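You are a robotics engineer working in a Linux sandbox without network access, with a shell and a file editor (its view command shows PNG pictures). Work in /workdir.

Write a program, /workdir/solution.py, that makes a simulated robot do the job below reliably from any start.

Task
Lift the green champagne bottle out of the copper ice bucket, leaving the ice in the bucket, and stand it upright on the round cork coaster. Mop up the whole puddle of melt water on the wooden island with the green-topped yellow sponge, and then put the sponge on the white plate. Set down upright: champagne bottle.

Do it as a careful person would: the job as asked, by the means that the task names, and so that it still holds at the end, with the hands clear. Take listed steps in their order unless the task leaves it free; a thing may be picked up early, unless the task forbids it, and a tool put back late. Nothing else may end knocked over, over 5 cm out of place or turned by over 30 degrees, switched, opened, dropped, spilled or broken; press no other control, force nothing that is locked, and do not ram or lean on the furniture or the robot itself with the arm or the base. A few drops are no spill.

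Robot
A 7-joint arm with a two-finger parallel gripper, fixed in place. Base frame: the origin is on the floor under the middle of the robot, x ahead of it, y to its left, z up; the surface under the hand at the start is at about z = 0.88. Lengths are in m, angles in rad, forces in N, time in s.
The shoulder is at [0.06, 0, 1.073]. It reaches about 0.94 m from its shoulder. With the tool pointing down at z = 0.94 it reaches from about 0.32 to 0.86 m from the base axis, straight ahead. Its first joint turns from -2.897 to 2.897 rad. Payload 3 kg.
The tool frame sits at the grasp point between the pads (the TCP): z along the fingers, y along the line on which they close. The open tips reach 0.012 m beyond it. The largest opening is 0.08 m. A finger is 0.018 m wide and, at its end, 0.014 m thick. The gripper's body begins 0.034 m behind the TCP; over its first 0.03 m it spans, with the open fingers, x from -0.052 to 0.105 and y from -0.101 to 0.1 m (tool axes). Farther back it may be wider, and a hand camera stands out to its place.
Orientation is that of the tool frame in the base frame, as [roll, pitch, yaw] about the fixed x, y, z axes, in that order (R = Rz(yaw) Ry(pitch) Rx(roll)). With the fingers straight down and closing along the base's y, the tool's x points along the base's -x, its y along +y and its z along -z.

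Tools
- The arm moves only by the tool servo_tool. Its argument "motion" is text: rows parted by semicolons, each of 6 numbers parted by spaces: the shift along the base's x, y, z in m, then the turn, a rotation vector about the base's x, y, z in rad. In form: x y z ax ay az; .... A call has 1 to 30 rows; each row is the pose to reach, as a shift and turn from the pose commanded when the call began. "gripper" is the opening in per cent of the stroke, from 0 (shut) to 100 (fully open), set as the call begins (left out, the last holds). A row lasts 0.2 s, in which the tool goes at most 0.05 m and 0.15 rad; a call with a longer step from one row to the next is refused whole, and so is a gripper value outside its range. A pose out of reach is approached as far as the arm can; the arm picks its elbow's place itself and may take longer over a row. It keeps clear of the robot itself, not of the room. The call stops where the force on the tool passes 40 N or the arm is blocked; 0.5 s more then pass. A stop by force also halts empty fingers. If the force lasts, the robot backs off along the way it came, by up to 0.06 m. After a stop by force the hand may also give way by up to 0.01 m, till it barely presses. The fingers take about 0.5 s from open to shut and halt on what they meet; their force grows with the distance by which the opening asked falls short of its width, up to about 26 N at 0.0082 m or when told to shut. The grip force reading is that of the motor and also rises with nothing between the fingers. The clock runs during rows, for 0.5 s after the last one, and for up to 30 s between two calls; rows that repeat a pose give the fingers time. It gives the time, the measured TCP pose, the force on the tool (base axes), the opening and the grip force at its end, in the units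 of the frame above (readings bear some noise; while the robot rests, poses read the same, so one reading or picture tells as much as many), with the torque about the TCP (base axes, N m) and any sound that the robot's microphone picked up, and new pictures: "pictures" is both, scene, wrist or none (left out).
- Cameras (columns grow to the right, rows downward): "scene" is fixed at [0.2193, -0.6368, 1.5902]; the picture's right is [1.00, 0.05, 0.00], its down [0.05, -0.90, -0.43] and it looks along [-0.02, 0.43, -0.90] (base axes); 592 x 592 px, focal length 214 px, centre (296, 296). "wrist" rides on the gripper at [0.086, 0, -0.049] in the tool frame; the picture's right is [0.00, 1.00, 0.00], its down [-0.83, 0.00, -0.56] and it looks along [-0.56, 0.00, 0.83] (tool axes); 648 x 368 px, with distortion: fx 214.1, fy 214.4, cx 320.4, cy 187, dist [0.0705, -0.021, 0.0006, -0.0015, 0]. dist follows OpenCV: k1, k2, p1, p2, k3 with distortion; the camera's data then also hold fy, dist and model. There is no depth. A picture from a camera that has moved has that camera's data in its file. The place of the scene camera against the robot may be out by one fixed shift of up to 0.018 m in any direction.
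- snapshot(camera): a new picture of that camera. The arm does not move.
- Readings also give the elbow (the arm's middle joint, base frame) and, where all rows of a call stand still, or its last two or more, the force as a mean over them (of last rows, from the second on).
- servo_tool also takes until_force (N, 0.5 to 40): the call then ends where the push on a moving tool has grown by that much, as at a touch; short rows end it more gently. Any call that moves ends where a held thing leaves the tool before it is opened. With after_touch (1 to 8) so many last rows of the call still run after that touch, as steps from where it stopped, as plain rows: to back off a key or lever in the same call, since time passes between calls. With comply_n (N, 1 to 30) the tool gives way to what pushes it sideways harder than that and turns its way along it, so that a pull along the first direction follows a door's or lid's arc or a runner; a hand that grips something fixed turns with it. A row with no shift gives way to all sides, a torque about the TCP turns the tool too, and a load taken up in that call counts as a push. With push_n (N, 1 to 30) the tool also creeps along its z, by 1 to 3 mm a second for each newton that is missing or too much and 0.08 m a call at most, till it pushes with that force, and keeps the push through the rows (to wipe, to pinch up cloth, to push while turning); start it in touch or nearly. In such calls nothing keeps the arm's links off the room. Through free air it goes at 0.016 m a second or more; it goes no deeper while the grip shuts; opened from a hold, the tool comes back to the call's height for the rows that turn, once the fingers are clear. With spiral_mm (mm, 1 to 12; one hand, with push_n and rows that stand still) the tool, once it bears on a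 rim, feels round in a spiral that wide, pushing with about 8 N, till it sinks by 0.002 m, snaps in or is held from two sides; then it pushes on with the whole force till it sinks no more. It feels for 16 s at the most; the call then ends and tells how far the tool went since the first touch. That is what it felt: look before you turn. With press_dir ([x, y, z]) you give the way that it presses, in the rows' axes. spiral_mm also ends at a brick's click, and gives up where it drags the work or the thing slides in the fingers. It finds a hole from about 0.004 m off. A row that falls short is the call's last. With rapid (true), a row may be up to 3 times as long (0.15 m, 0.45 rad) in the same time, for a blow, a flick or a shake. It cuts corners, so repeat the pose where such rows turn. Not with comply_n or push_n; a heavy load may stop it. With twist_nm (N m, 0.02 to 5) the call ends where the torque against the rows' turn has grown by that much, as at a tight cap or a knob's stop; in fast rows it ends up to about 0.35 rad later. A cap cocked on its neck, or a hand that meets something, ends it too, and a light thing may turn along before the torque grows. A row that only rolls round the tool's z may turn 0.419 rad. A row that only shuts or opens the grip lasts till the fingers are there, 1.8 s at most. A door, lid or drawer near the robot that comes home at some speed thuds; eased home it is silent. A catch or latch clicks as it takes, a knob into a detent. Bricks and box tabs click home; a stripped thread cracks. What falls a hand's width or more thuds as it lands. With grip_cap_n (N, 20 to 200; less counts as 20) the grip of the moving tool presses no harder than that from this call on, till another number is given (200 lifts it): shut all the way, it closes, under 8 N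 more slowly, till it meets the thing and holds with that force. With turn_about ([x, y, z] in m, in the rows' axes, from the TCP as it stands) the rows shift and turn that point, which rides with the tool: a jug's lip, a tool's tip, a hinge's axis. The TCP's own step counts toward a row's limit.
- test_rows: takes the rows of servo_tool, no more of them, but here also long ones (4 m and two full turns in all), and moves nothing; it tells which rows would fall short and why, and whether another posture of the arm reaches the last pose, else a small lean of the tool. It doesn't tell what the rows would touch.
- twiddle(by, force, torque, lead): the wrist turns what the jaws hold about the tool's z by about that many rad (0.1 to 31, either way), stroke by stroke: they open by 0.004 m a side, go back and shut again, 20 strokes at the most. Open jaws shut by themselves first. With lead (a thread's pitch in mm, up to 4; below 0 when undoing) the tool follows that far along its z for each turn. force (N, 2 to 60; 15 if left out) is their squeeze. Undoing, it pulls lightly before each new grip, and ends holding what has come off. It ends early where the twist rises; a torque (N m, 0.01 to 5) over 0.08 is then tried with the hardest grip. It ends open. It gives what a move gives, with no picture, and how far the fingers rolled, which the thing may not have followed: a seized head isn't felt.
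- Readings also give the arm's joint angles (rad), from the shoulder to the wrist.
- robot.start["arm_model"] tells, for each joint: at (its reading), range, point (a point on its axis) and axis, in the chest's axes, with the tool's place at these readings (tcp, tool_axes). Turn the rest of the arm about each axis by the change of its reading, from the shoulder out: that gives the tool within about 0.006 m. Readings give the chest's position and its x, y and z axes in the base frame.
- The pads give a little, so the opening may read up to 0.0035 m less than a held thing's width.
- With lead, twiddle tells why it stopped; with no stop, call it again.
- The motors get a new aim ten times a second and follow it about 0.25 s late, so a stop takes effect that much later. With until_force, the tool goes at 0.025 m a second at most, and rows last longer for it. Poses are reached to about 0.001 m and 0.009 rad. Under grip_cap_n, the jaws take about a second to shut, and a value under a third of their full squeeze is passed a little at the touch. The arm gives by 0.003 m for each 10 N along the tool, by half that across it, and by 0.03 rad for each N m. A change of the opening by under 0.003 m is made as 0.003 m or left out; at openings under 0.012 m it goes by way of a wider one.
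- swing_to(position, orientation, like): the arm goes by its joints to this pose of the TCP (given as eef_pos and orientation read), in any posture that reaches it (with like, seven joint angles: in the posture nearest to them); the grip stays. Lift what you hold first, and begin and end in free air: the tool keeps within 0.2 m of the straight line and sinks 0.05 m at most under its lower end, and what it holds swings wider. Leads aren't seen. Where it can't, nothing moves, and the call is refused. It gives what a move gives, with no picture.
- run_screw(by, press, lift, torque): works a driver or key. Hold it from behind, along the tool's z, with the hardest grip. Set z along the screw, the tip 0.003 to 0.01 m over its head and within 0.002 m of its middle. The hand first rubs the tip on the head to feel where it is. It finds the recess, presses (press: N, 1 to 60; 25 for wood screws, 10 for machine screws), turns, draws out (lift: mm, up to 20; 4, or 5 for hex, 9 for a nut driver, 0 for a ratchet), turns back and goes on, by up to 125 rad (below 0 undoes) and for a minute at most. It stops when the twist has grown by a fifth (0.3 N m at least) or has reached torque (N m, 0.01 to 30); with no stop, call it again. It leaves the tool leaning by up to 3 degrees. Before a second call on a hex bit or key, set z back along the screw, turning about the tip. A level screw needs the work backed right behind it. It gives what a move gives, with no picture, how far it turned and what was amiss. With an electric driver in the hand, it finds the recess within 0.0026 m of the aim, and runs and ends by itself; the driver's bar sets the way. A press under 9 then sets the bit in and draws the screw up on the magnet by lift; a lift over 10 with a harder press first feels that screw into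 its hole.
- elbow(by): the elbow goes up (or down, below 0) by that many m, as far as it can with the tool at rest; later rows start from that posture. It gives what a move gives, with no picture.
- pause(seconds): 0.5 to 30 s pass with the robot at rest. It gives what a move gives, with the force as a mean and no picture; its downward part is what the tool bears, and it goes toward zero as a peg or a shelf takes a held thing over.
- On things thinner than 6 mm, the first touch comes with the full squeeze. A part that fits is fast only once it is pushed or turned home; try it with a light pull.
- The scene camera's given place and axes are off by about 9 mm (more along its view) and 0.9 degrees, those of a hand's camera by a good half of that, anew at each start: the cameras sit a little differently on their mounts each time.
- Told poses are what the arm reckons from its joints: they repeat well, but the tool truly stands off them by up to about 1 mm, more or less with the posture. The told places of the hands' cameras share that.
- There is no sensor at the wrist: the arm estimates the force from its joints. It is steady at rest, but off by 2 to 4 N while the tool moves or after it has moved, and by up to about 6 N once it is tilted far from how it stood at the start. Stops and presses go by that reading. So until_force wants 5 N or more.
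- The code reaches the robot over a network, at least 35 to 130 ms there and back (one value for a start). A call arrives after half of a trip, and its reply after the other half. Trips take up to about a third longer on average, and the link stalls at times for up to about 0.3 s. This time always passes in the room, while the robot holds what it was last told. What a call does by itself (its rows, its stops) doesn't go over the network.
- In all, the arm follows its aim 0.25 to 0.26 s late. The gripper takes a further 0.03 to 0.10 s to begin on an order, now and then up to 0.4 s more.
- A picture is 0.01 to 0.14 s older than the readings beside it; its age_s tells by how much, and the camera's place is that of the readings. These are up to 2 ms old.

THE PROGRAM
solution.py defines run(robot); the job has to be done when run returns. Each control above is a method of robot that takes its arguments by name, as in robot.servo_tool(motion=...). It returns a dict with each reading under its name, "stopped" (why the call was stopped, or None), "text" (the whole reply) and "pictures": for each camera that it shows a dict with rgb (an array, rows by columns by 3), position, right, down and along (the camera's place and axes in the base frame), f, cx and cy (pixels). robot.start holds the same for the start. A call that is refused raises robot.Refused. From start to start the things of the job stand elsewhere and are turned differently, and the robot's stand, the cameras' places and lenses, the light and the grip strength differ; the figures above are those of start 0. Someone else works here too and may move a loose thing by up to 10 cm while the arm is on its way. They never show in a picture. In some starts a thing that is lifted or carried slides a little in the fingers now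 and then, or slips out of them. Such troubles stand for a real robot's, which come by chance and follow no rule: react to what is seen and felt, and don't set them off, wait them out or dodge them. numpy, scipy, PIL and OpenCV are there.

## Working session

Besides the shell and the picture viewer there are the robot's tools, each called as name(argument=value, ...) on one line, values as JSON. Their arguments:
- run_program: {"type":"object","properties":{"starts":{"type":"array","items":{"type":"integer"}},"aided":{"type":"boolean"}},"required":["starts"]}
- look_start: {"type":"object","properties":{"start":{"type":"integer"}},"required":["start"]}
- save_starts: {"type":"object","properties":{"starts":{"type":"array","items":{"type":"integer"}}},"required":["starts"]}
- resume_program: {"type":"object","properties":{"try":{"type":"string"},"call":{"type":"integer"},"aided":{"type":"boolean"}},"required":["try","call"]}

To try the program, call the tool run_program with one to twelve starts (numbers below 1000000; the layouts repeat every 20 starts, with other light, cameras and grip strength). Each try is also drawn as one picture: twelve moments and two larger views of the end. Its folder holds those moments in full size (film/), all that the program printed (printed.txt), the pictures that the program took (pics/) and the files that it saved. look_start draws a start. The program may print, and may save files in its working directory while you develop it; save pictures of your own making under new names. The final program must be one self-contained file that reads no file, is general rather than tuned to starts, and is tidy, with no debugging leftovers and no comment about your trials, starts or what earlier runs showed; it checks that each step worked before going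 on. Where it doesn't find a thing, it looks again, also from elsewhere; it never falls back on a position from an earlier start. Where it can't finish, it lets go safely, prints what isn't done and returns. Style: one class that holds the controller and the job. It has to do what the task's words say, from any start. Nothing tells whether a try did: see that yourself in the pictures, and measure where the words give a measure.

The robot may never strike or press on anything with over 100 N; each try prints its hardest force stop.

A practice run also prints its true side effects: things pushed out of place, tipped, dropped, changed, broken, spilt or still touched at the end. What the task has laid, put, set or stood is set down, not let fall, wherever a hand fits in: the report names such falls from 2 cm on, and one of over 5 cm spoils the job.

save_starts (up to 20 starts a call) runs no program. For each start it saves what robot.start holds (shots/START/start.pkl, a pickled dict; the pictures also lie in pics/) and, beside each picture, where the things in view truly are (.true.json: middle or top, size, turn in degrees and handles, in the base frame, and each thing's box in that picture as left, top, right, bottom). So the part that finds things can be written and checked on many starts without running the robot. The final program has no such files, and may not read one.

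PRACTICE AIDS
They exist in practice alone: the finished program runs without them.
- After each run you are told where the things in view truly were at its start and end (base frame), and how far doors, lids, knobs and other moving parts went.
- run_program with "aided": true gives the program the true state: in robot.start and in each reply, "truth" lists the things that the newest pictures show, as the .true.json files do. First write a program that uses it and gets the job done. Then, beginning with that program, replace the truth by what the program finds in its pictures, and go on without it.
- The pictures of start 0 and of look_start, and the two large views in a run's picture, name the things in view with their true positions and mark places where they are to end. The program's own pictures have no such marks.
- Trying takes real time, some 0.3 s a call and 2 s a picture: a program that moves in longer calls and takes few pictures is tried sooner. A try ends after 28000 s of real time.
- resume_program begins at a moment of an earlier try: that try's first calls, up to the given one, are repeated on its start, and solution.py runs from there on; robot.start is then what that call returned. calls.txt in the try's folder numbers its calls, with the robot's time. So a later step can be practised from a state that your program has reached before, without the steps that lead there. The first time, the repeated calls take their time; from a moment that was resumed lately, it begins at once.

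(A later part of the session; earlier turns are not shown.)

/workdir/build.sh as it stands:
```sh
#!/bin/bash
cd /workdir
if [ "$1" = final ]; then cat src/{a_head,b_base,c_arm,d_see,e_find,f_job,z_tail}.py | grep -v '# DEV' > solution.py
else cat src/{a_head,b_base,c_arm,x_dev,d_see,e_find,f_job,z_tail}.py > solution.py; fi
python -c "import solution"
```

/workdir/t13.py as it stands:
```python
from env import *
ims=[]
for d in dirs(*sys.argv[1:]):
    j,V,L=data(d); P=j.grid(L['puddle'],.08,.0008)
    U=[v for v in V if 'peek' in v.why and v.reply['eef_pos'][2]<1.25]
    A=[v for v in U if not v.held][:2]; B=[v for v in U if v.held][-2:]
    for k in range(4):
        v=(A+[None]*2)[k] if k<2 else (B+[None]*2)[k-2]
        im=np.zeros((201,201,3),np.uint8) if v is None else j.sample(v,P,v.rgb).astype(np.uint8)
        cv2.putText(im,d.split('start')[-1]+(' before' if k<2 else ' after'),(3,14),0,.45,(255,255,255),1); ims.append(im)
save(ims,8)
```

```bash
cd /workdir && cat src/d_see.py src/e_find.py; cat bs.py summ.py tr.sh short.sh; ./build.sh
```

```text
    # ------------------------------------------------------------------ pictures

    def look(self, camera="wrist"):
        """Take a picture once the arm is at rest."""
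        self.send(np.zeros((1, 6)), pictures=camera)
        return self.view(camera)

    def view(self, camera):
        """A picture of the newest reply, with its colours restated to be free of brightness."""
        picture = self.reply["pictures"][camera]
        log = np.log(self.blur(picture["rgb"], 0.7) + 6)
        view = SimpleNamespace(
            on_hand=camera == "wrist", origin=np.array(picture["position"]),
            axes=np.array([picture[name] for name in ("right", "down", "along")]),
            focal=np.array([picture["f"], picture.get("fy", picture["f"])]),
            centre=np.array([picture["cx"], picture["cy"]]), lens=picture.get("dist", np.zeros(5)),
            light=log[..., 0], red=log[..., 0] - log[..., 1], yellow=log[..., 1] - log[..., 2],
            clear=np.ones(log.shape[:2], np.float32))
        view.rgb = np.float32(picture["rgb"])  # DEV
        if view.on_hand:
            half = self.width / 2
            finger = np.array([(x, y, z) for x in (-0.02, 0.018) for y, z in (
                (half - 0.008, 0.018), (half + 0.022, 0.018), (half - 0.008, -0.04), (half + 0.04, -0.04))])
            solids = [finger, finger * [1, -1, 1]]
            if self.tilt is not None:
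                box = [(x, y, z) for x in (-0.05, 0.05) for y in (-0.035, 0.035) for z in (-0.03, 0.012)]
                solids.append(box @ self.aim(0, self.tilt))
            view = self.without(view, [self.pos + solid @ self.rot.T for solid in solids])
            view.clear[-25:] = 0
        view.green = (view.red < -0.09) & (view.yellow > 0.12)
        view.wood = ((view.red > 0.08) & (view.red < 0.65) & (view.yellow > 0.12)
                     & (view.yellow > 0.9 * view.red) & (view.light > 4.2) & (view.clear > 0))
        return view

    def without(self, view, solids):
        """The view with some convex solids, given by points on them, blanked out."""
        view = SimpleNamespace(**{**vars(view), "clear": view.clear.copy()})
        for points in solids:
            points = points[(points - view.origin) @ view.axes[2] > 0.02]
            if len(points):
                cv2.fillConvexPoly(view.clear, cv2.convexHull(np.int32(self.project(view, points))), 0)
        return view

    def unhidden(self, views, through_glass=False):
        """The views without what the tall things hide."""
        cones = [(self.bucket, (0.092, 0), (0.118, BUCKET_HEIGHT + 0.004)),
                 (self.bottle, (0.045, 0), (0.045, 0.15)), (self.bottle, (0.04, 0.15), (0.02, BOTTLE_HEIGHT))]
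        if not through_glass:
            cones += [(glass, (0.027, 0.1), (0.038, GLASS_HEIGHT)) for glass in self.glasses]
        solids = [np.vstack([foot + radius * SPOKES + height * UP for radius, height in np.linspace(low, high, 8)])
                  for foot, low, high in cones if foot is not None]
        return [self.without(view, solids) for view in views]

    def camera(self, view):
        """Where a picture was taken from, put right by what is known of the camera's mount."""
        if not view.on_hand:
            return view.origin, view.axes
        return (view.origin + self.mount[:3] @ view.axes,
                Rotation.from_rotvec(self.mount[3:]).as_matrix() @ view.axes)

    def project(self, view, points):
        origin, axes = self.camera(view)
        x, y, depth = np.moveaxis(((points - origin) @ axes.T).astype(np.float32), -1, 0)
        x, y = x / np.maximum(depth, 1e-3), y / np.maximum(depth, 1e-3)
        k1, k2, p1, p2 = np.float32(view.lens[:4])
        square = np.minimum(x * x + y * y, 3)
        scale = 1 + square * (k1 + square * k2) + 2 * np.clip(p1 * y + p2 * x, -0.01, 0.01)
        return (np.stack([x * scale + p2 * square, y * scale + p1 * square], -1)
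                * np.float32(view.focal) + np.float32(view.centre))

    def sample(self, view, points, *layers):
        """Values of picture layers at a 2-D array of places; zero outside the picture."""
        image = np.asarray(layers[0] if len(layers) == 1 else np.dstack(layers), np.float32)
        return cv2.remap(image, self.project(view, points), None, cv2.INTER_LINEAR)

    @staticmethod
    def grid(centre, reach, step, z=TABLE_Z):
        """Places on a level square round a centre, as rows along x by columns along y."""
        offsets = step * np.arange(-round(reach / step), round(reach / step) + 1)
        return np.stack(np.broadcast_arrays(centre[0] + offsets[:, None], centre[1] + offsets, z), -1)

    @staticmethod
    def blur(image, sigma, weight=None):
        if weight is None:
            return cv2.GaussianBlur(np.float32(image), (0, 0), sigma)
        return (cv2.GaussianBlur(np.float32(image * weight), (0, 0), sigma)
                / (cv2.GaussianBlur(np.float32(weight), (0, 0), sigma) + 1e-6))

    @staticmethod
    def patches(mask, least):
        """Masks of the connected patches of at least so many cells, without thin spurs."""
        labels, count = ndimage.label(cv2.morphologyEx(np.uint8(mask), cv2.MORPH_OPEN, np.ones((3, 3))))
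        sizes = np.bincount(labels.ravel())
        return [labels == label for label in range(1, count + 1) if sizes[label] >= least]

    def calibrate(self, views):
        """Find how the hand's camera sits on its mount: the wood's grain has to match in all views."""
        places = self.area(None, 0.005)
        for sigma in (6, 3, 1.5, 0.8):
            grains, seen = [], []
            for view in views:
                wood = ndimage.binary_erosion(view.wood, iterations=4)
                grain = self.blur(view.light, sigma, wood) - self.blur(view.light, 3 * sigma, wood)
                grains.append(grain / np.sqrt(self.blur(grain ** 2, 6 * sigma, wood) + 1e-5))
                seen.append(self.sample(view, places, wood) > 0.99)

            def mismatch(mount):
                self.mount = mount
                maps = [self.sample(view, places, grain) for view, grain in zip(views, grains)]
                return np.concatenate([mount / 0.005] + [(maps[a] - maps[b])[seen[a] & seen[b]]
                                                         for a in range(len(views)) for b in range(a)])

            def slopes(mount):
                return np.array([mismatch(mount + step) - mismatch(mount - step)
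                                 for step in 0.001 * np.eye(6)]).T / 0.002

            fit = optimize.least_squares(mismatch, self.mount, slopes, loss="cauchy", x_scale=0.005, max_nfev=15)
            self.mount = fit.x
            self.log("mount", sigma, (self.mount * 1000).round(1), len(fit.fun), np.abs(fit.fun).mean().round(3))  # DEV

    # ------------------------------------------------------------------ finding things

    def on_island(self, places, margin=0.0):
        sides = self.island[[1, 3]] - self.island[0]
        offsets = np.abs((places[..., :2] - self.island.mean(0)) @ self.unit(sides).T)
        return np.all(offsets < np.linalg.norm(sides, axis=1) / 2 - margin, -1)

    def area(self, near, step, z=TABLE_Z):
        """Places to search: those about a point, or else the whole island."""
        return self.grid(self.island.mean(0), 0.66, step, z) if near is None else self.grid(near, 0.18, step, z)

    def match(self, views, places, rings, evidence, spokes, solid):
        """Mean vote for a round thing at each place.

        evidence() votes on the colours that each spoke meets on the rings (radius, height); NaN
        abstains. Of a solid thing only the side towards the camera votes.
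        """
        total, count = 0, 0.15 * len(views) * len(spokes)
        for view in views:
            layers = np.dstack([view.light, view.red, view.yellow, view.clear])
            for spoke in spokes:
                values = np.array([self.sample(view, places + radius * spoke + height * UP, layers)
                                   for radius, height in rings])
                seen = values[..., 3].min(0) > 0.99
                if solid:
                    seen &= (view.origin - places) @ spoke > 0.03
                colours = [SimpleNamespace(light=light, red=red, yellow=yellow, white=light - red - yellow)
                           for light, red, yellow, _ in np.moveaxis(values, -1, 1)]
                vote = np.where(seen, np.clip(evidence(*colours), -0.3, 1), np.nan)
                total, count = total + np.nan_to_num(vote), count + np.isfinite(vote)
        return total / count

    def locate(self, views, places, rings, evidence, solid=False):
        """The best few (score, point) for a round thing: picked among the places, then refined."""
        coarse = self.match(views, places, rings, evidence, SPOKES[::2], solid)
        coarse[~self.on_island(places)] = -1
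        step, found = places[1, 0, 0] - places[0, 0, 0], []
        for _ in range(5):
            peak = places[np.unravel_index(coarse.argmax(), coarse.shape)]
            coarse[np.linalg.norm(places - peak, axis=2) < 0.05] = -1
            close = self.grid(peak, 3 * step, step / 5, peak[2])
            score = self.match(views, close, rings, evidence, SPOKES, solid)
            weight = np.maximum(score - 0.85 * score.max(), 0) + 1e-12
            found.append((score.max(), np.average(close.reshape(-1, 3), 0, weight.ravel())))
        self.scores = sorted([round(float(score), 2) for score, _ in found])[::-1]  # DEV
        self.log("   scores", evidence.__name__, self.scores[:3])  # DEV
        return found

    @staticmethod
    def best(found, least):
        score, point = max(found, key=lambda entry: entry[0], default=(least, None))
        return point if score > least else None

    def find_island(self, views):
        """Corners of the solid stretch of wood that the pictures agree on best."""
        places = self.grid(self.shoulder, 1.4, 0.01)
        votes = sum(self.sample(view, places, view.wood) > 0.5 for view in views)
        solid = ndimage.binary_opening(votes > len(views) // 5, iterations=6)
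        labels, count = ndimage.label(ndimage.binary_dilation(solid, iterations=8))
        if not count:
            return None
        label = 1 + np.argmax(ndimage.sum(votes ** 4, labels, np.arange(count) + 1))
        return cv2.boxPoints(cv2.minAreaRect(np.float32(places[solid & (labels == label)][:, :2])))

    def find_bucket(self, views):
        def bright_rim(inside, rim, outside):
            return (2 * rim.white - inside.white - outside.white) / 0.5

        rings = [(radius, BUCKET_HEIGHT) for radius in (0.103, 0.11, 0.118)]
        return self.best(self.locate(views, self.area(None, 0.005), rings, bright_rim), 0.33)

    def find_bottle(self, views, near=None):
        """The bottle's foot, from the dark blue collar between its gold foil and its green glass."""
        def dark_collar(foil, collar, glass):
            return np.min([(foil.light - collar.light) / 0.7, (foil.yellow - collar.yellow) / 0.4,
                           (glass.yellow - collar.yellow + 0.04) / 0.2, (collar.red - glass.red + 0.03) / 0.15], 0)

        def beside_bucket(point):
            return self.bucket is None or np.linalg.norm(point - self.bucket) > 0.135

        rings = [(0.0235, 0.197), (0.0295, 0.181), (0.04, 0.16)]
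        if near is not None:
            return self.best(self.locate(views, self.grid(near, 0.1, 0.003, near[2]), rings, dark_collar, True), 0.35)
        found = self.locate(views, self.area(None, 0.004, COASTER_Z), rings, dark_collar, True)
        found = [(score, point) for score, point in found if beside_bucket(point)]
        if self.bucket is not None:
            found += self.locate(views, self.grid(self.bucket, 0.1, 0.003, BUCKET_FLOOR_Z), rings, dark_collar, True)
        return self.best(found, 0.15)

    def find_glasses(self, views):
        """Feet of the tall glasses, of which little shows but a thin dark rim. None is forgotten."""
        def dark_rim(inside, rim, outside):
            return (np.minimum(inside.light, outside.light) - rim.light - 0.01) / 0.04

        rings = [(radius, GLASS_HEIGHT) for radius in (0.0224, 0.0264, 0.0304)]
        found = self.locate(self.unhidden(views, through_glass=True), self.area(None, 0.003), rings, dark_rim)
        least = max(0.22, *(0.42 * score for score, _ in found))
        glasses = [point for score, point in found if score > least]
        if len(glasses) < len(self.glasses):
            glasses += [old for old in self.glasses if all(np.linalg.norm(old - new) > 0.03 for new in glasses)]
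        return glasses or None

    def cork_discs(self, views, near=None):
        """Likely places of the coaster. Cork is paler than wood, except where the wood glares."""
        def cork_edge(inside, outside):
            cork = np.min([(inside.yellow - 0.2) / 0.08, (0.55 - inside.yellow) / 0.08, (inside.red - 0.1) / 0.05], 0)
            vote = np.minimum((inside.white - outside.white - 0.05) / 0.15, cork)
            return np.where((outside.yellow < 0.43) & (cork > 0) & (vote < 0.5), np.nan, vote)

        places = self.area(near, 0.005, COASTER_Z)
        return self.locate(self.unhidden(views), places, [(0.045, 0), (0.056, 0)], cork_edge)

    def find_coaster(self, views):
        return self.best(self.cork_discs(views), 0.5)

    def find_plate(self, views, near=None):
        def white_edge(inside, outside):
            vote = np.minimum((inside.white - outside.white - 0.08) / 0.25, (0.2 - abs(inside.yellow)) / 0.1)
            return np.where(np.minimum(inside.red, outside.red) < -0.15, np.nan, vote)

        places = self.area(near, 0.006, PLATE_Z)
        return self.best(self.locate(self.unhidden(views), places, [(0.095, 0.013), (0.105, 0.013)], white_edge), 0.45)

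    def find_sponge(self, views, near=None):
        """Middle of the sponge's underside and the heading of its length, from its green top.

        Its height is the one at which the views agree best, unless a point near it is given.
        """
        views, found = self.unhidden(views), []
        for base in np.arange(TABLE_Z, TABLE_Z + 0.03, 0.007) if near is None else near[2:3]:
            places = self.area(near, 0.0015, base + SPONGE_SIZE[2])
            votes = sum(self.sample(view, places, view.green * view.clear, view.clear) for view in views)
            share = votes[..., 0] / np.maximum(votes[..., 1], 1) * self.on_island(places)
            for patch in self.patches(share > 0.55, 1000):
                corners = cv2.boxPoints(cv2.minAreaRect(np.float32(places[patch][:, :2])))
                short, long = sorted(corners[[1, 3]] - corners[0], key=np.linalg.norm)
                self.log("   sponge", base, np.linalg.norm([long, short], axis=1).round(4), corners.mean(0).round(3))  # DEV
                if np.abs(np.linalg.norm([long, short], axis=1) - SPONGE_SIZE[:2]).max() < 0.018:
                    about = share[ndimage.maximum_filter(patch, 21)]
                    found.append((np.average(about, weights=about) - 1.5 * (base - TABLE_Z),
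                                  np.r_[corners.mean(0), base, np.arctan2(long[1], long[0])]))
        return self.best(found, 0.6)

    def find_puddle(self, views):
        """Points of the patch that greys the wood in all views and, unlike glare, has a sharp edge."""
        places = self.area(None, 0.003)
        samples = np.array([self.sample(view, places, view.yellow, view.clear * ~view.green)
                            for view in self.unhidden(views)])
        seen = samples[..., 1] > 0.99
        bare = (seen.sum(0) > 1) & self.on_island(places, 0.04)
        for thing, radius in [(self.coaster, 0.056), (self.plate, 0.115), (self.sponge, 0.04),
                              *((glass, 0.045) for glass in self.glasses)]:
            if thing is not None:
                bare &= np.linalg.norm(places[..., :2] - thing[:2], axis=2) > radius
        if not bare.any():
            return None
        tint = self.blur((samples[..., 0] * seen).max(0), 0.7)
        tint /= np.median(tint[bare])
        bare &= ndimage.minimum_filter(tint, 7) > 0.25
        inner = ndimage.minimum_filter(seen, (1, 3, 3))
        slopes = (np.gradient(samples[..., 0], axis=(1, 2)) * inner).sum(1) / (inner.sum(0) + 0.5)
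        slope, found = ndimage.maximum_filter(np.hypot(*(self.blur(part, 1.2) for part in slopes)), 3), []
        for level in np.arange(0.6, 0.9, 0.05):
            for patch in self.patches(bare & (tint < level), 150):
                edge = slope[patch & ~ndimage.binary_erosion(patch)]
                found.append((np.percentile(edge, 15) * min(1, patch.sum() / 400), places[patch][:, :2]))
        self.puddles = found  # DEV
        return self.best(found, 0.012)

    def find_drops(self, views):
        """Points where sharp grey specks are left in and about the puddle; None if it is not in view."""
        places = self.grid(self.puddle.mean(0), np.ptp(self.puddle, axis=0).max(), 0.001)
        distance = spatial.KDTree(self.puddle).query(places[..., :2])[0]
        strength, looks = np.full(distance.shape, np.inf), 0
        for view in self.unhidden(views):
            foam = view.green | (view.yellow - 1.9 * view.red > np.median(view.yellow - 1.9 * view.red) + 0.2)
            foam = ndimage.maximum_filter(ndimage.binary_opening(foam, iterations=3), 21)
            yellow, clear = np.moveaxis(self.sample(view, places, view.yellow, view.clear * ~foam), 2, 0)
            seen = clear > 0.99
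            dip = (self.blur(yellow, 3, seen) - self.blur(yellow, 1.2, seen)) * seen
            strength[seen] = np.minimum(strength, ndimage.maximum_filter(dip, 3))[seen]
            looks += seen
        if np.isinf(strength[distance < 0.003]).mean() > 0.05:
            return None
        wet = (looks > 0) & (strength > np.where(looks > 1, 0.026, 0.042)) & (distance < 0.015)
        self.log("   drops", wet.sum(), strength[np.isfinite(strength) & (distance < 0.015)].max().round(3))  # DEV
        return places[wet & (wet.sum() > 20)][:, :2]
import re,glob,sys,numpy as np
for f in sorted(sum((glob.glob(f'runs/{p}*/trace.txt') for p in sys.argv[1:]),[])):
    T=open(f).read().split('\n'); 
    starts=[i for i,l in enumerate(T) if 'grip<move_bottle' in l]
    for i in starts:
        L=[]
        for k in range(i,len(T)):
            if T[k].startswith('  ['): L.append(T[k])
            if re.search('grip<(set_down|leave)',T[k]): break
        g=lambda l,n:np.array(re.search(n+r'=\[([^]]*)\]',l)[1].split(),float)
        W=[round(float(re.search(r' w=(\S+)',l)[1])*1e4) for l in L[:-1] if 'look<' not in l]
        fb=next((l for l in T[k:] if l.startswith('found bottle [')),None); fc=next((l for l in T[k:] if l.startswith('found coaster [')),None)
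        p=g(L[-2],'p'); d=p-g(T[k+1],'p'); d[2]=0; d/=np.linalg.norm(d)
        s=''
        if fb and fc: b=np.array(eval(fb[13:])); c=np.array(eval(fc[14:])); s=f'foot-tcp {1000*(b-p)@d:.0f} off {1000*(b-c)@d:.0f},{1000*(b-c)@np.cross([0,0,1],d):.0f}'
        print(f[5:17],'G',re.search(r' g=(\S+)',L[0])[1],*W,f'h={p[2]-.886:.3f} Fz={g(L[-2],"F")[2]-g(L[-1],"F")[2]:.0f}',s,'STOP'*sum('passed its' in l for l in L))
import sys,re,glob
for d in sorted(sum((glob.glob(f'runs/{a}*') for a in sys.argv[1:]),[])):
    T=open(d+'/trace.txt').read(); t=T.split('\n'); ws=[];rooms=[];ev=[]
    for l in t:
        m=re.match(r'\s+\[(\d+)\] t=\S+ cpu=\S+ (\S+) .*F=\[(\S+) (\S+) (\S+)\] w=(\S+) g=(\S+) .*room=(\S*) ?(.*)',l)
        if not m: continue
        n,who,_,_,fz,w,g,room,rest=m.groups(); b=any(k in who for k in('move_bottle','set_down','carry','follow_c')) and 'swing' not in who
        if b and float(w)<.06:
            if not ws: ws.append('G%s'%g)
            x='%d'%(float(w)*1e4)
            if x!=ws[-1]: ws.append(x)
        elif room and int(n)>12: rooms.append((float(room),int(n)))
        if rest.strip() and 'changed by as much' not in rest and not ('grip<take' in who and 'left the' in rest): ev.append(f'[{n}]{who.split("<")[0]}:{rest.strip()[:60]}')
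        if 'heard' in rest: ev.append(f'[{n}]'+rest[rest.index('heard'):][:30])
    print(d[10+4:],' '.join(ws),'| room',min(rooms),'enter',min(float(l.split()[1]) for l in t if l.startswith('enter')),'| surveys',T.count('found bucket'),'drops',re.findall(r'drops (\d+)',T),'share',' '.join(re.findall(r'share (\S{3,4})',T)),*ev,'|',open(d+'/printed.txt').read().strip()[-60:].replace('\n',' / '))
#!/bin/bash
grep -vE "ice cube|wire|cork |cutter|handle|towel" $1/trace.txt | sed 's/cpu=//; s/<enter//; s/move_bottle/mb/; s/take_sponge/ts/' | cut -c1-${2:-175}
#!/bin/bash
sed 's/ q=\[[^]]*\]//; s/{.stop.*//; s/t=[0-9.]* cpu=[0-9]* //; s/the force on the tool//; s/; the commanded.*//' $1/trace.txt | grep -v "truth" | cut -c1-${2:-170}
```

run_program(starts=[303,318,403,73005,82001,37002,55006,29007,68012,14015,47018,93003])

```text
start 303: the program ran to its end; ended at 248 s after 117 calls; force stops 0; side effects: none; picture: runs/041_start303/film.png
truly, at the start (base frame, m): champagne bottle middle [0.54, 0.37, 1.12], turned -180.0 degrees; coaster middle [0.317, 0.36, 0.883], turned -45.0 degrees; sponge middle [0.035, 0.654, 0.896]; side plate middle [0.014, 0.873, 0.89], turned 16.0 degrees; champagne flute middle [0.035, 0.401, 1.023], turned -180.0 degrees; champagne flute middle [-0.027, 0.502, 1.023], turned -180.0 degrees; foil cutter middle [0.152, 0.41, 0.886], turned -20.0 degrees; foil cutter jaw middle [0.138, 0.384, 0.886], turned to -0.0 degrees (shut 0.0, open 22.0); right bucket ring handle middle [0.422, 0.38, 1.033], turned to 0.1 degrees (shut 0.0, open 150.0)
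truly, at the end (base frame, m): champagne bottle middle [0.319, 0.363, 1.036], turned -177.0 degrees; coaster middle [0.317, 0.36, 0.883], turned -45.0 degrees; sponge middle [0.016, 0.858, 0.902]; side plate middle [0.014, 0.873, 0.89], turned 16.0 degrees; champagne flute middle [-0.027, 0.502, 1.023], turned -180.0 degrees; fringed hand towel middle [0.493, 0.612, 0.893], its own corners [[0.656, 0.713, 0.882], [0.656, 0.708, 0.886], [0.648, 0.699, 0.894], [0.648, 0.7, 0.898]], 15% lying open; foil cutter middle [0.152, 0.41, 0.886], turned -20.0 degrees; champagne flute middle [0.035, 0.401, 1.023], turned -180.0 degrees; foil hood middle [0.318, 0.368, 1.189], turned -177.0 degrees; foil cutter jaw middle [0.138, 0.384, 0.886], turned to -0.0 degrees (shut 0.0, open 22.0); right bucket ring handle middle [0.422, 0.38, 1.033], turned to 0.1 degrees (shut 0.0, open 150.0)
truly, parts that move: foil cutter jaw turns from 0 (shut) to 22 (open) degrees: -0 at the start, -0 to -0 on the way, -0 at the end; right bucket ring handle turns from 0 (shut) to 150 (open) degrees: 0.1 at the start, 0.1 to 0.1 on the way, 0.1 at the end
All done.

start 318: the program ran to its end; ended at 238 s after 104 calls; force stops 0; side effects: none; picture: runs/041_start318/film.png
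truly, at the start (base frame, m): champagne bottle middle [0.64, 0.37, 1.12], turned -180.0 degrees; coaster middle [0.412, 0.375, 0.883], turned 108.0 degrees; sponge middle [0.008, 0.735, 0.896]; side plate middle [0.236, 0.885, 0.89], turned -171.0 degrees; champagne flute middle [0.135, 0.401, 1.023], turned -180.0 degrees; foil hood middle [0.639, 0.376, 1.273], turned -180.0 degrees; right bucket ring handle middle [0.522, 0.38, 1.033], turned to 0.1 degrees (shut 0.0, open 150.0); champagne flute middle [0.073, 0.502, 1.023], turned -180.0 degrees
truly, at the end (base frame, m): champagne bottle middle [0.412, 0.373, 1.036], turned 170.0 degrees; coaster middle [0.412, 0.375, 0.883], turned 108.0 degrees; sponge middle [0.235, 0.868, 0.902]; side plate middle [0.236, 0.885, 0.89], turned -171.0 degrees; champagne flute middle [0.073, 0.502, 1.023], turned -180.0 degrees; champagne flute middle [0.135, 0.401, 1.023], turned -180.0 degrees; fringed hand towel middle [0.593, 0.612, 0.893], its own corners [[0.756, 0.713, 0.882], [0.756, 0.708, 0.886], [0.748, 0.699, 0.894], [0.748, 0.7, 0.898]], 15% lying open; foil cutter jaw middle [0.238, 0.384, 0.886], turned to -0.0 degrees (shut 0.0, open 22.0)
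truly, parts that move: right bucket ring handle turns from 0 (shut) to 150 (open) degrees: 0.1 at the start, 0.1 to 0.1 on the way, 0.1 at the end; foil cutter jaw turns from 0 (shut) to 22 (open) degrees: -0 at the start, -0 to -0 on the way, -0 at the end
All done.

start 403: the program ran to its end; ended at 232 s after 109 calls; force stops 0; side effects: none; picture: runs/041_start403/film.png
truly, at the start (base frame, m): champagne bottle middle [0.54, 0.37, 1.12], turned 180.0 degrees; coaster middle [0.317, 0.36, 0.883], turned -45.0 degrees; sponge middle [0.035, 0.654, 0.896]; side plate middle [0.014, 0.873, 0.89], turned 16.0 degrees; champagne flute middle [0.036, 0.401, 1.023], turned 180.0 degrees; right bucket ring handle middle [0.422, 0.38, 1.033], turned to 0.1 degrees (shut 0.0, open 150.0); foil hood middle [0.539, 0.375, 1.273], turned 180.0 degrees; champagne flute middle [-0.026, 0.502, 1.023], turned 180.0 degrees; foil cutter jaw middle [0.138, 0.384, 0.886], turned to -0.0 degrees (shut 0.0, open 22.0); foil cutter middle [0.152, 0.41, 0.886], turned -20.0 degrees; ice cube middle [0.478, 0.36, 0.948], turned -79.0 degrees; ice cube middle [0.487, 0.404, 0.944], turned -115.0 degrees; ice cube middle [0.501, 0.328, 0.948], turned -79.0 degrees
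truly, at the end (base frame, m): champagne bottle middle [0.319, 0.362, 1.036], turned 169.0 degrees; coaster middle [0.317, 0.36, 0.883], turned -45.0 degrees; sponge middle [0.034, 0.876, 0.902]; side plate middle [0.014, 0.873, 0.89], turned 16.0 degrees; champagne flute middle [-0.026, 0.502, 1.023], turned 180.0 degrees; champagne flute middle [0.036, 0.401, 1.023], turned 180.0 degrees; foil cutter middle [0.152, 0.41, 0.886], turned -20.0 degrees
truly, parts that move: right bucket ring handle turns from 0 (shut) to 150 (open) degrees: 0.1 at the start, 0.1 to 0.1 on the way, 0.1 at the end; foil cutter jaw turns from 0 (shut) to 22 (open) degrees: -0 at the start, -0 to -0 on the way, -0 at the end
All done.

start 73005: the program ran to its end; ended at 221 s after 105 calls; force stops 0; side effects: none; picture: runs/041_start73005/film.png
truly, at the start (base frame, m): champagne bottle middle [0.64, 0.37, 1.12], turned 180.0 degrees; coaster middle [0.404, 0.35, 0.883], turned 96.0 degrees; sponge middle [0.014, 0.658, 0.896]; side plate middle [0.285, 0.855, 0.89], turned 75.0 degrees; champagne flute middle [0.074, 0.502, 1.023], turned 180.0 degrees; champagne flute middle [0.136, 0.401, 1.023], turned 180.0 degrees
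truly, at the end (base frame, m): champagne bottle middle [0.406, 0.35, 1.036], turned -179.0 degrees; coaster middle [0.404, 0.35, 0.883], turned 96.0 degrees; sponge middle [0.276, 0.833, 0.904]; side plate middle [0.285, 0.855, 0.89], turned 75.0 degrees; champagne flute middle [0.074, 0.502, 1.023], turned 180.0 degrees; fringed hand towel middle [0.593, 0.611, 0.893], its own corners [[0.756, 0.712, 0.882], [0.756, 0.708, 0.886], [0.748, 0.698, 0.894], [0.749, 0.7, 0.898]], 15% lying open; foil cutter middle [0.252, 0.41, 0.886], turned -20.0 degrees; champagne flute middle [0.136, 0.401, 1.023], turned 180.0 degrees; foil cutter jaw middle [0.238, 0.383, 0.886], turned to -0.0 degrees (shut 0.0, open 22.0)
truly, parts that move: right bucket ring handle turns from 0 (shut) to 150 (open) degrees: 0.1 at the start, 0.1 to 0.1 on the way, 0.1 at the end; foil cutter jaw turns from 0 (shut) to 22 (open) degrees: -0 at the start, -0 to -0 on the way, -0 at the end
All done.

start 82001: the program ran to its end; ended at 243 s after 113 calls; force stops 0; side effects: none; picture: runs/041_start82001/film.png
truly, at the start (base frame, m): champagne bottle middle [0.467, 0.128, 1.12], turned 135.0 degrees; coaster middle [0.136, 0.36, 0.883], turned -137.0 degrees; sponge middle [0.371, 0.808, 0.896]; side plate middle [0.669, 0.643, 0.89], turned -36.0 degrees; foil hood middle [0.47, 0.132, 1.273], turned 135.0 degrees; right bucket ring handle middle [0.391, 0.218, 1.033], turned to 0.1 degrees (shut 0.0, open 150.0); champagne flute middle [0.132, 0.506, 1.023], turned 135.0 degrees; champagne flute middle [0.159, 0.621, 1.023], turned 135.0 degrees
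truly, at the end (base frame, m): champagne bottle middle [0.142, 0.36, 1.036], turned 171.0 degrees; coaster middle [0.137, 0.36, 0.883], turned -137.0 degrees; sponge middle [0.657, 0.626, 0.903]; side plate middle [0.669, 0.643, 0.89], turned -36.0 degrees; fringed hand towel middle [0.604, 0.331, 0.893], its own corners [[0.791, 0.288, 0.882], [0.788, 0.284, 0.886], [0.775, 0.283, 0.894], [0.777, 0.284, 0.898]], 15% lying open; foil cutter middle [0.221, 0.43, 0.886], turned -65.0 degrees; champagne flute middle [0.159, 0.621, 1.023], turned 135.0 degrees
truly, parts that move: right bucket ring handle turns from 0 (shut) to 150 (open) degrees: 0.1 at the start, 0.1 to 0.1 on the way, 0.1 at the end; left bucket ring handle turns from 0 (shut) to 150 (open) degrees: -0.1 at the start, -0.1 to -0.1 on the way, -0.1 at the end; foil cutter jaw turns from 0 (shut) to 22 (open) degrees: -0 at the start, -0 to -0 on the way, -0 at the end
All done.

start 37002: the program ran to its end; ended at 246 s after 111 calls; force stops 0; side effects: none; picture: runs/041_start37002/film.png
truly, at the start (base frame, m): champagne bottle middle [0.64, 0.37, 1.12], turned 180.0 degrees; coaster middle [0.373, 0.317, 0.883], turned 128.0 degrees; sponge middle [0.267, 0.678, 0.896]; side plate middle [0.172, 0.896, 0.89], turned 79.0 degrees; champagne flute middle [0.074, 0.502, 1.023], turned 180.0 degrees; champagne flute middle [0.136, 0.401, 1.023], turned 180.0 degrees
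truly, at the end (base frame, m): champagne bottle middle [0.372, 0.32, 1.036], turned -177.0 degrees; coaster middle [0.373, 0.317, 0.883], turned 128.0 degrees; sponge middle [0.168, 0.872, 0.904]; side plate middle [0.172, 0.896, 0.89], turned 79.0 degrees; champagne flute middle [0.074, 0.502, 1.023], turned 180.0 degrees; champagne flute middle [0.136, 0.401, 1.023], turned 180.0 degrees; foil cutter middle [0.252, 0.41, 0.886], turned -20.0 degrees; foil cutter jaw middle [0.238, 0.383, 0.886], turned to -0.0 degrees (shut 0.0, open 22.0)
truly, parts that move: right bucket ring handle turns from 0 (shut) to 150 (open) degrees: 0.1 at the start, 0.1 to 0.1 on the way, 0.1 at the end; left bucket ring handle turns from 0 (shut) to 150 (open) degrees: -0.1 at the start, -0.1 to -0.1 on the way, -0.1 at the end; foil cutter jaw turns from 0 (shut) to 22 (open) degrees: -0 at the start, -0 to -0 on the way, -0 at the end
All done.

start 55006: the program ran to its end; ended at 250 s after 105 calls; force stops 0; side effects: none; picture: runs/041_start55006/film.png
truly, at the start (base frame, m): champagne bottle middle [0.59, 0.37, 1.12], turned 180.0 degrees; coaster middle [0.346, 0.395, 0.883], turned -147.0 degrees; sponge middle [0.156, 0.582, 0.896]; side plate middle [0.164, 0.795, 0.89], turned -142.0 degrees; champagne flute middle [0.086, 0.401, 1.023], turned 180.0 degrees; champagne flute middle [0.024, 0.502, 1.023], turned 180.0 degrees; foil cutter jaw middle [0.188, 0.384, 0.886], turned to -0.0 degrees (shut 0.0, open 22.0); foil cutter middle [0.202, 0.41, 0.886], turned -20.0 degrees
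truly, at the end (base frame, m): champagne bottle middle [0.349, 0.398, 1.036], turned 174.0 degrees; coaster middle [0.346, 0.395, 0.883], turned -147.0 degrees; sponge middle [0.174, 0.791, 0.902]; side plate middle [0.164, 0.795, 0.89], turned -142.0 degrees; champagne flute middle [0.024, 0.502, 1.023], turned 180.0 degrees; fringed hand towel middle [0.543, 0.611, 0.893], its own corners [[0.706, 0.712, 0.882], [0.706, 0.708, 0.886], [0.698, 0.698, 0.894], [0.699, 0.7, 0.898]], 15% lying open; foil cutter middle [0.202, 0.41, 0.886], turned -20.0 degrees; champagne flute middle [0.086, 0.401, 1.023], turned 180.0 degrees; foil cutter jaw middle [0.188, 0.384, 0.886], turned to -0.0 degrees (shut 0.0, open 22.0); foil hood middle [0.349, 0.402, 1.189], turned 174.0 degrees; right bucket ring handle middle [0.472, 0.38, 1.033], turned to 0.1 degrees (shut 0.0, open 150.0)
truly, parts that move: foil cutter jaw turns from 0 (shut) to 22 (open) degrees: -0 at the start, -0 to -0 on the way, -0 at the end; right bucket ring handle turns from 0 (shut) to 150 (open) degrees: 0.1 at the start, 0.1 to 0.1 on the way, 0.1 at the end; left bucket ring handle turns from 0 (shut) to 150 (open) degrees: -0.1 at the start, -0.1 to -0.1 on the way, -0.1 at the end; right island drawer slides from 0 (shut) to 330 (open) mm: 0 at the start, 0 to 0 on the way, 0 at the end; left island drawer slides from 0 (shut) to 330 (open) mm: 0 at the start, 0 to 0 on the way, 0 at the end
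All done.

start 29007: the program ran to its end; ended at 229 s after 103 calls; force stops 0; side effects: none; picture: runs/041_start29007/film.png
truly, at the start (base frame, m): champagne bottle middle [0.37, -0.39, 1.12], turned 90.0 degrees; coaster middle [0.351, -0.163, 0.883], turned -16.0 degrees; sponge middle [0.647, 0.268, 0.896]; side plate middle [0.898, 0.121, 0.89], turned 45.0 degrees; champagne flute middle [0.401, 0.115, 1.023], turned 90.0 degrees; champagne flute middle [0.502, 0.177, 1.023], turned 90.0 degrees; foil cutter jaw middle [0.384, 0.012, 0.886], turned to -0.0 degrees (shut 0.0, open 22.0); foil cutter middle [0.41, -0.002, 0.886], turned -110.0 degrees; right bucket ring handle middle [0.38, -0.272, 1.033], turned to 0.1 degrees (shut 0.0, open 150.0)
truly, at the end (base frame, m): champagne bottle middle [0.349, -0.166, 1.036], turned 94.0 degrees; coaster middle [0.351, -0.163, 0.883], turned -16.0 degrees; sponge middle [0.876, 0.128, 0.903]; side plate middle [0.898, 0.121, 0.89], turned 45.0 degrees; champagne flute middle [0.502, 0.177, 1.023], turned 90.0 degrees; champagne flute middle [0.401, 0.115, 1.023], turned 90.0 degrees; foil cutter middle [0.41, -0.002, 0.886], turned -110.0 degrees
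truly, parts that move: foil cutter jaw turns from 0 (shut) to 22 (open) degrees: -0 at the start, -0 to -0 on the way, -0 at the end; right bucket ring handle turns from 0 (shut) to 150 (open) degrees: 0.1 at the start, 0.1 to 0.1 on the way, 0.1 at the end; right island drawer slides from 0 (shut) to 330 (open) mm: 0 at the start, 0 to 0 on the way, 0 at the end
All done.

start 68012: the program ran to its end; ended at 288 s after 134 calls; force stops 0; side effects: none; picture: runs/041_start68012/film.png
truly, at the start (base frame, m): champagne bottle middle [0.64, 0.42, 1.12], turned -180.0 degrees; coaster middle [0.407, 0.418, 0.883], turned 31.0 degrees; sponge middle [0.172, 0.651, 0.896]; side plate middle [0.097, 0.91, 0.89], turned 103.0 degrees; foil hood middle [0.639, 0.426, 1.273], turned -180.0 degrees; right bucket ring handle middle [0.522, 0.43, 1.033], turned to 0.1 degrees (shut 0.0, open 150.0); champagne flute middle [0.135, 0.451, 1.023], turned -180.0 degrees; copper ice bucket middle [0.643, 0.422, 0.993], turned 176.0 degrees; foil cutter jaw middle [0.238, 0.434, 0.886], turned to -0.0 degrees (shut 0.0, open 22.0); foil cutter middle [0.252, 0.46, 0.886], turned -20.0 degrees; champagne flute middle [0.073, 0.552, 1.023], turned -180.0 degrees
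truly, at the end (base frame, m): champagne bottle middle [0.405, 0.421, 1.036], turned 175.0 degrees; coaster middle [0.407, 0.418, 0.883], turned 31.0 degrees; sponge middle [0.085, 0.896, 0.902]; side plate middle [0.097, 0.91, 0.89], turned 103.0 degrees; champagne flute middle [0.073, 0.552, 1.023], turned -180.0 degrees; champagne flute middle [0.135, 0.451, 1.023], turned -180.0 degrees; foil cutter middle [0.252, 0.46, 0.886], turned -20.0 degrees
truly, parts that move: right bucket ring handle turns from 0 (shut) to 150 (open) degrees: 0.1 at the start, 0.1 to 0.1 on the way, 0.1 at the end; foil cutter jaw turns from 0 (shut) to 22 (open) degrees: -0 at the start, -0 to -0 on the way, -0 at the end
All done.

start 14015: the program ran to its end; ended at 295 s after 152 calls; force stops 0; side effects: none; picture: runs/041_start14015/film.png
truly, at the start (base frame, m): champagne bottle middle [0.679, -0.155, 1.12], turned 135.0 degrees; coaster middle [0.45, -0.028, 0.883], turned -103.0 degrees; sponge middle [0.433, 0.46, 0.896]; side plate middle [0.701, 0.482, 0.89], turned -160.0 degrees; champagne flute middle [0.344, 0.223, 1.023], turned 135.0 degrees; champagne flute middle [0.371, 0.338, 1.023], turned 135.0 degrees
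truly, at the end (base frame, m): champagne bottle middle [0.447, -0.029, 1.036], turned 136.0 degrees; coaster middle [0.45, -0.028, 0.883], turned -103.0 degrees; sponge middle [0.693, 0.466, 0.902]; side plate middle [0.701, 0.482, 0.89], turned -160.0 degrees; champagne flute middle [0.371, 0.338, 1.023], turned 135.0 degrees; champagne flute middle [0.344, 0.223, 1.023], turned 135.0 degrees; foil cutter middle [0.433, 0.147, 0.886], turned -65.0 degrees; foil cutter jaw middle [0.404, 0.138, 0.886], turned to -0.0 degrees (shut 0.0, open 22.0)
truly, parts that move: right bucket ring handle turns from 0 (shut) to 150 (open) degrees: 0.1 at the start, 0.1 to 0.1 on the way, 0.1 at the end; left bucket ring handle turns from 0 (shut) to 150 (open) degrees: -0.1 at the start, -0.1 to -0.1 on the way, -0.1 at the end; foil cutter jaw turns from 0 (shut) to 22 (open) degrees: -0 at the start, -0 to -0 on the way, -0 at the end
All done.

start 47018: the program ran to its end; ended at 250 s after 124 calls; force stops 0; side effects: none; picture: runs/041_start47018/film.png
truly, at the start (base frame, m): champagne bottle middle [0.64, 0.37, 1.12], turned -180.0 degrees; coaster middle [0.412, 0.375, 0.883], turned 108.0 degrees; sponge middle [0.008, 0.735, 0.896]; side plate middle [0.236, 0.885, 0.89], turned -171.0 degrees; champagne flute middle [0.073, 0.502, 1.023], turned -180.0 degrees; champagne flute middle [0.135, 0.401, 1.023], turned -180.0 degrees
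truly, at the end (base frame, m): champagne bottle middle [0.415, 0.38, 1.036], turned 171.0 degrees; coaster middle [0.412, 0.375, 0.883], turned 108.0 degrees; sponge middle [0.228, 0.873, 0.902]; side plate middle [0.236, 0.885, 0.89], turned -171.0 degrees; champagne flute middle [0.073, 0.502, 1.023], turned -180.0 degrees; foil cutter middle [0.252, 0.41, 0.886], turned -20.0 degrees; champagne flute middle [0.135, 0.401, 1.023], turned -180.0 degrees; fringed hand towel middle [0.593, 0.612, 0.893], its own corners [[0.756, 0.713, 0.882], [0.756, 0.708, 0.886], [0.748, 0.699, 0.894], [0.748, 0.7, 0.898]], 15% lying open; foil cutter jaw middle [0.238, 0.384, 0.886], turned to -0.0 degrees (shut 0.0, open 22.0)
truly, parts that move: right bucket ring handle turns from 0 (shut) to 150 (open) degrees: 0.1 at the start, 0.1 to 0.1 on the way, 0.1 at the end; foil cutter jaw turns from 0 (shut) to 22 (open) degrees: -0 at the start, -0 to -0 on the way, -0 at the end
All done.

start 93003: the program ran to its end; ended at 234 s after 110 calls; force stops 0; side effects: none; picture: runs/041_start93003/film.png
truly, at the start (base frame, m): champagne bottle middle [0.54, 0.37, 1.12], turned -180.0 degrees; coaster middle [0.317, 0.36, 0.883], turned -45.0 degrees; sponge middle [0.035, 0.654, 0.896]; side plate middle [0.014, 0.873, 0.89], turned 16.0 degrees; foil hood middle [0.539, 0.376, 1.273], turned -180.0 degrees; right bucket ring handle middle [0.422, 0.38, 1.033], turned to 0.1 degrees (shut 0.0, open 150.0); champagne flute middle [0.035, 0.401, 1.023], turned -180.0 degrees; copper ice bucket middle [0.543, 0.372, 0.993], turned 176.0 degrees
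truly, at the end (base frame, m): champagne bottle middle [0.321, 0.362, 1.036], turned -172.0 degrees; coaster middle [0.317, 0.36, 0.883], turned -45.0 degrees; sponge middle [0.015, 0.855, 0.902]; side plate middle [0.014, 0.873, 0.89], turned 16.0 degrees; champagne flute middle [-0.027, 0.502, 1.023], turned -180.0 degrees; fringed hand towel middle [0.493, 0.612, 0.893], its own corners [[0.656, 0.713, 0.882], [0.656, 0.708, 0.886], [0.648, 0.699, 0.894], [0.648, 0.7, 0.898]], 15% lying open; foil cutter middle [0.152, 0.41, 0.886], turned -20.0 degrees; champagne flute middle [0.035, 0.401, 1.023], turned -180.0 degrees; foil cutter jaw middle [0.138, 0.384, 0.886], turned to -0.0 degrees (shut 0.0, open 22.0); foil hood middle [0.32, 0.366, 1.189], turned -172.0 degrees; right bucket ring handle middle [0.422, 0.38, 1.033], turned to 0.1 degrees (shut 0.0, open 150.0)
truly, parts that move: right bucket ring handle turns from 0 (shut) to 150 (open) degrees: 0.1 at the start, 0.1 to 0.1 on the way, 0.1 at the end; foil cutter jaw turns from 0 (shut) to 22 (open) degrees: -0 at the start, -0 to -0 on the way, -0 at the end
All done.
```

```bash
cd /workdir && sed -i "s/'grip<move_bottle' in l/'grip<lift_off' in l or 'grip<move_bottle' in l/" bs.py && sed -i "s/('move_bottle','set_down'/('lift_off','genexpr','move_bottle','set_down'/" summ.py && python bs.py 041; python summ.py 041; python t13.py 041
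```

```text
041_start140 G 24.2 346 333 355 h=0.335 Fz=1 foot-tcp -7 off 3,-262 
041_start140 G 24.2 342 336 336 307 307 307 301 294 294 294 294 294 294 294 294 294 294 294 294 294 294 294 294 294 294 h=0.244 Fz=1 foot-tcp -10 off -5,1 
041_start290 G 42.6 343 339 339 339 339 339 339 339 325 325 325 325 h=0.228 Fz=6 foot-tcp -9 off 6,2 
041_start303 G 33.3 346 338 338 320 320 320 320 320 320 320 320 320 320 320 320 h=0.229 Fz=3  
041_start318 G 25.5 350 344 344 344 344 344 344 344 322 322 h=0.229 Fz=-1 foot-tcp -12 off -4,-4 
041_start370 G 22.8 347 331 329 329 329 329 329 329 329 329 329 329 h=0.228 Fz=1  
041_start403 G 42.1 359 347 347 347 334 334 334 334 334 h=0.233 Fz=1  
041_start470 G 30.0 350 343 339 322 322 308 308 308 308 308 308 308 308 308 308 308 308 308 308 308 308 308 308 308 308 h=0.238 Fz=5  
041_start550 G 21.8 352 337 337 337 322 322 322 322 322 322 323 322 322 h=0.230 Fz=-0 foot-tcp -13 off 3,-5 
041_start680 G 22.9 361 336 336 336 304 304 304 304 304 304 304 304 304 304 304 304 304 304 304 304 304 306 304 304 h=0.241 Fz=-1  
041_start730 G 24.1 343 335 335 335 320 320 320 320 320 320 324 320 320 h=0.231 Fz=-2  
041_start820 G 22.0 360 340 340 336 316 316 312 308 308 308 308 308 308 308 308 308 308 308 308 h=0.246 Fz=-2  
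041_start930 G 37.4 354 340 338 338 338 338 338 338 332 332 332 332 h=0.228 Fz=1 foot-tcp -8 off 6,-1 
14015 G24.2 346 333 354 342 336 294 397 394 397 394 397 394 397 394 | room (0.028, 107) enter 0.025 | surveys 3 drops ['1080', '0'] share 1.0 1.0 1.0 1.0 1.0 1.0 1.0 | All done.
29007 G42.6 343 339 325 392 395 392 395 392 | room (0.016, 98) enter 0.018 | surveys 2 drops ['1176', '0'] share 1.0 1.0 1.0 1.0 1.0 1.0 1.0 | All done.
303 G33.3 346 337 320 400 396 400 396 | room (0.026, 111) enter 0.027 | surveys 2 drops ['677', '0'] share 1.0 1.0 1.0 1.0 1.0 1.0 1.0 | All done.
318 G25.5 350 344 322 403 400 403 400 403 400 403 400 403 | room (0.022, 97) enter 0.023 | surveys 2 drops ['795', '0'] share 1.0 1.0 1.0 1.0 1.0 1.0 1.0 | All done.
37002 G22.8 347 331 329 400 398 400 403 400 398 403 398 400 403 400 398 400 403 | room (0.014, 102) enter 0.011 | surveys 2 drops ['922', '0'] share 1.0 1.0 1.0 1.0 1.0 1.0 1.0 | All done.
403 G42.1 359 347 334 400 403 400 403 400 403 400 403 400 | room (0.027, 102) enter 0.023 | surveys 2 drops ['656', '0'] share 1.0 1.0 1.0 1.0 1.0 1.0 1.0 | All done.
47018 G30.0 350 343 339 308 395 | room (0.022, 117) enter 0.024 | surveys 2 drops ['852', '0'] share 1.0 1.0 1.0 1.0 1.0 1.0 1.0 [82]glide:stopped in row 4: the held thing left the tool; the commande | All done.
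55006 G21.8 352 337 322 323 322 380 378 380 398 397 395 396 398 400 403 402 400 398 400 402 | room (0.029, 63) enter 0.022 | surveys 2 drops ['771', '0'] share 1.0 1.0 1.0 1.0 1.0 1.0 1.0 | All done.
68012 G22.9 361 336 304 306 304 398 400 398 400 398 400 398 400 | room (0.021, 91) enter 0.017 | surveys 2 drops ['849', '0'] share 1.0 1.0 1.0 1.0 1.0 1.0 1.0 | All done.
73005 G24.1 343 335 320 324 320 398 | room (0.029, 100) enter 0.027 | surveys 2 drops ['773', '0'] share 1.0 1.0 1.0 1.0 1.0 1.0 1.0 | All done.
82001 G22.0 360 340 308 404 400 404 400 404 400 404 400 | room (0.029, 28) enter 0.025 | surveys 2 drops ['155', '0'] share 1.0 1.0 1.0 1.0 1.0 1.0 1.0 | All done.
93003 G37.4 354 340 337 332 370 368 370 368 370 368 370 368 370 368 | room (0.025, 104) enter 0.026 | surveys 2 drops ['792', '0'] share 1.0 1.0 1.0 1.0 1.0 1.0 1.0 | All done.
```

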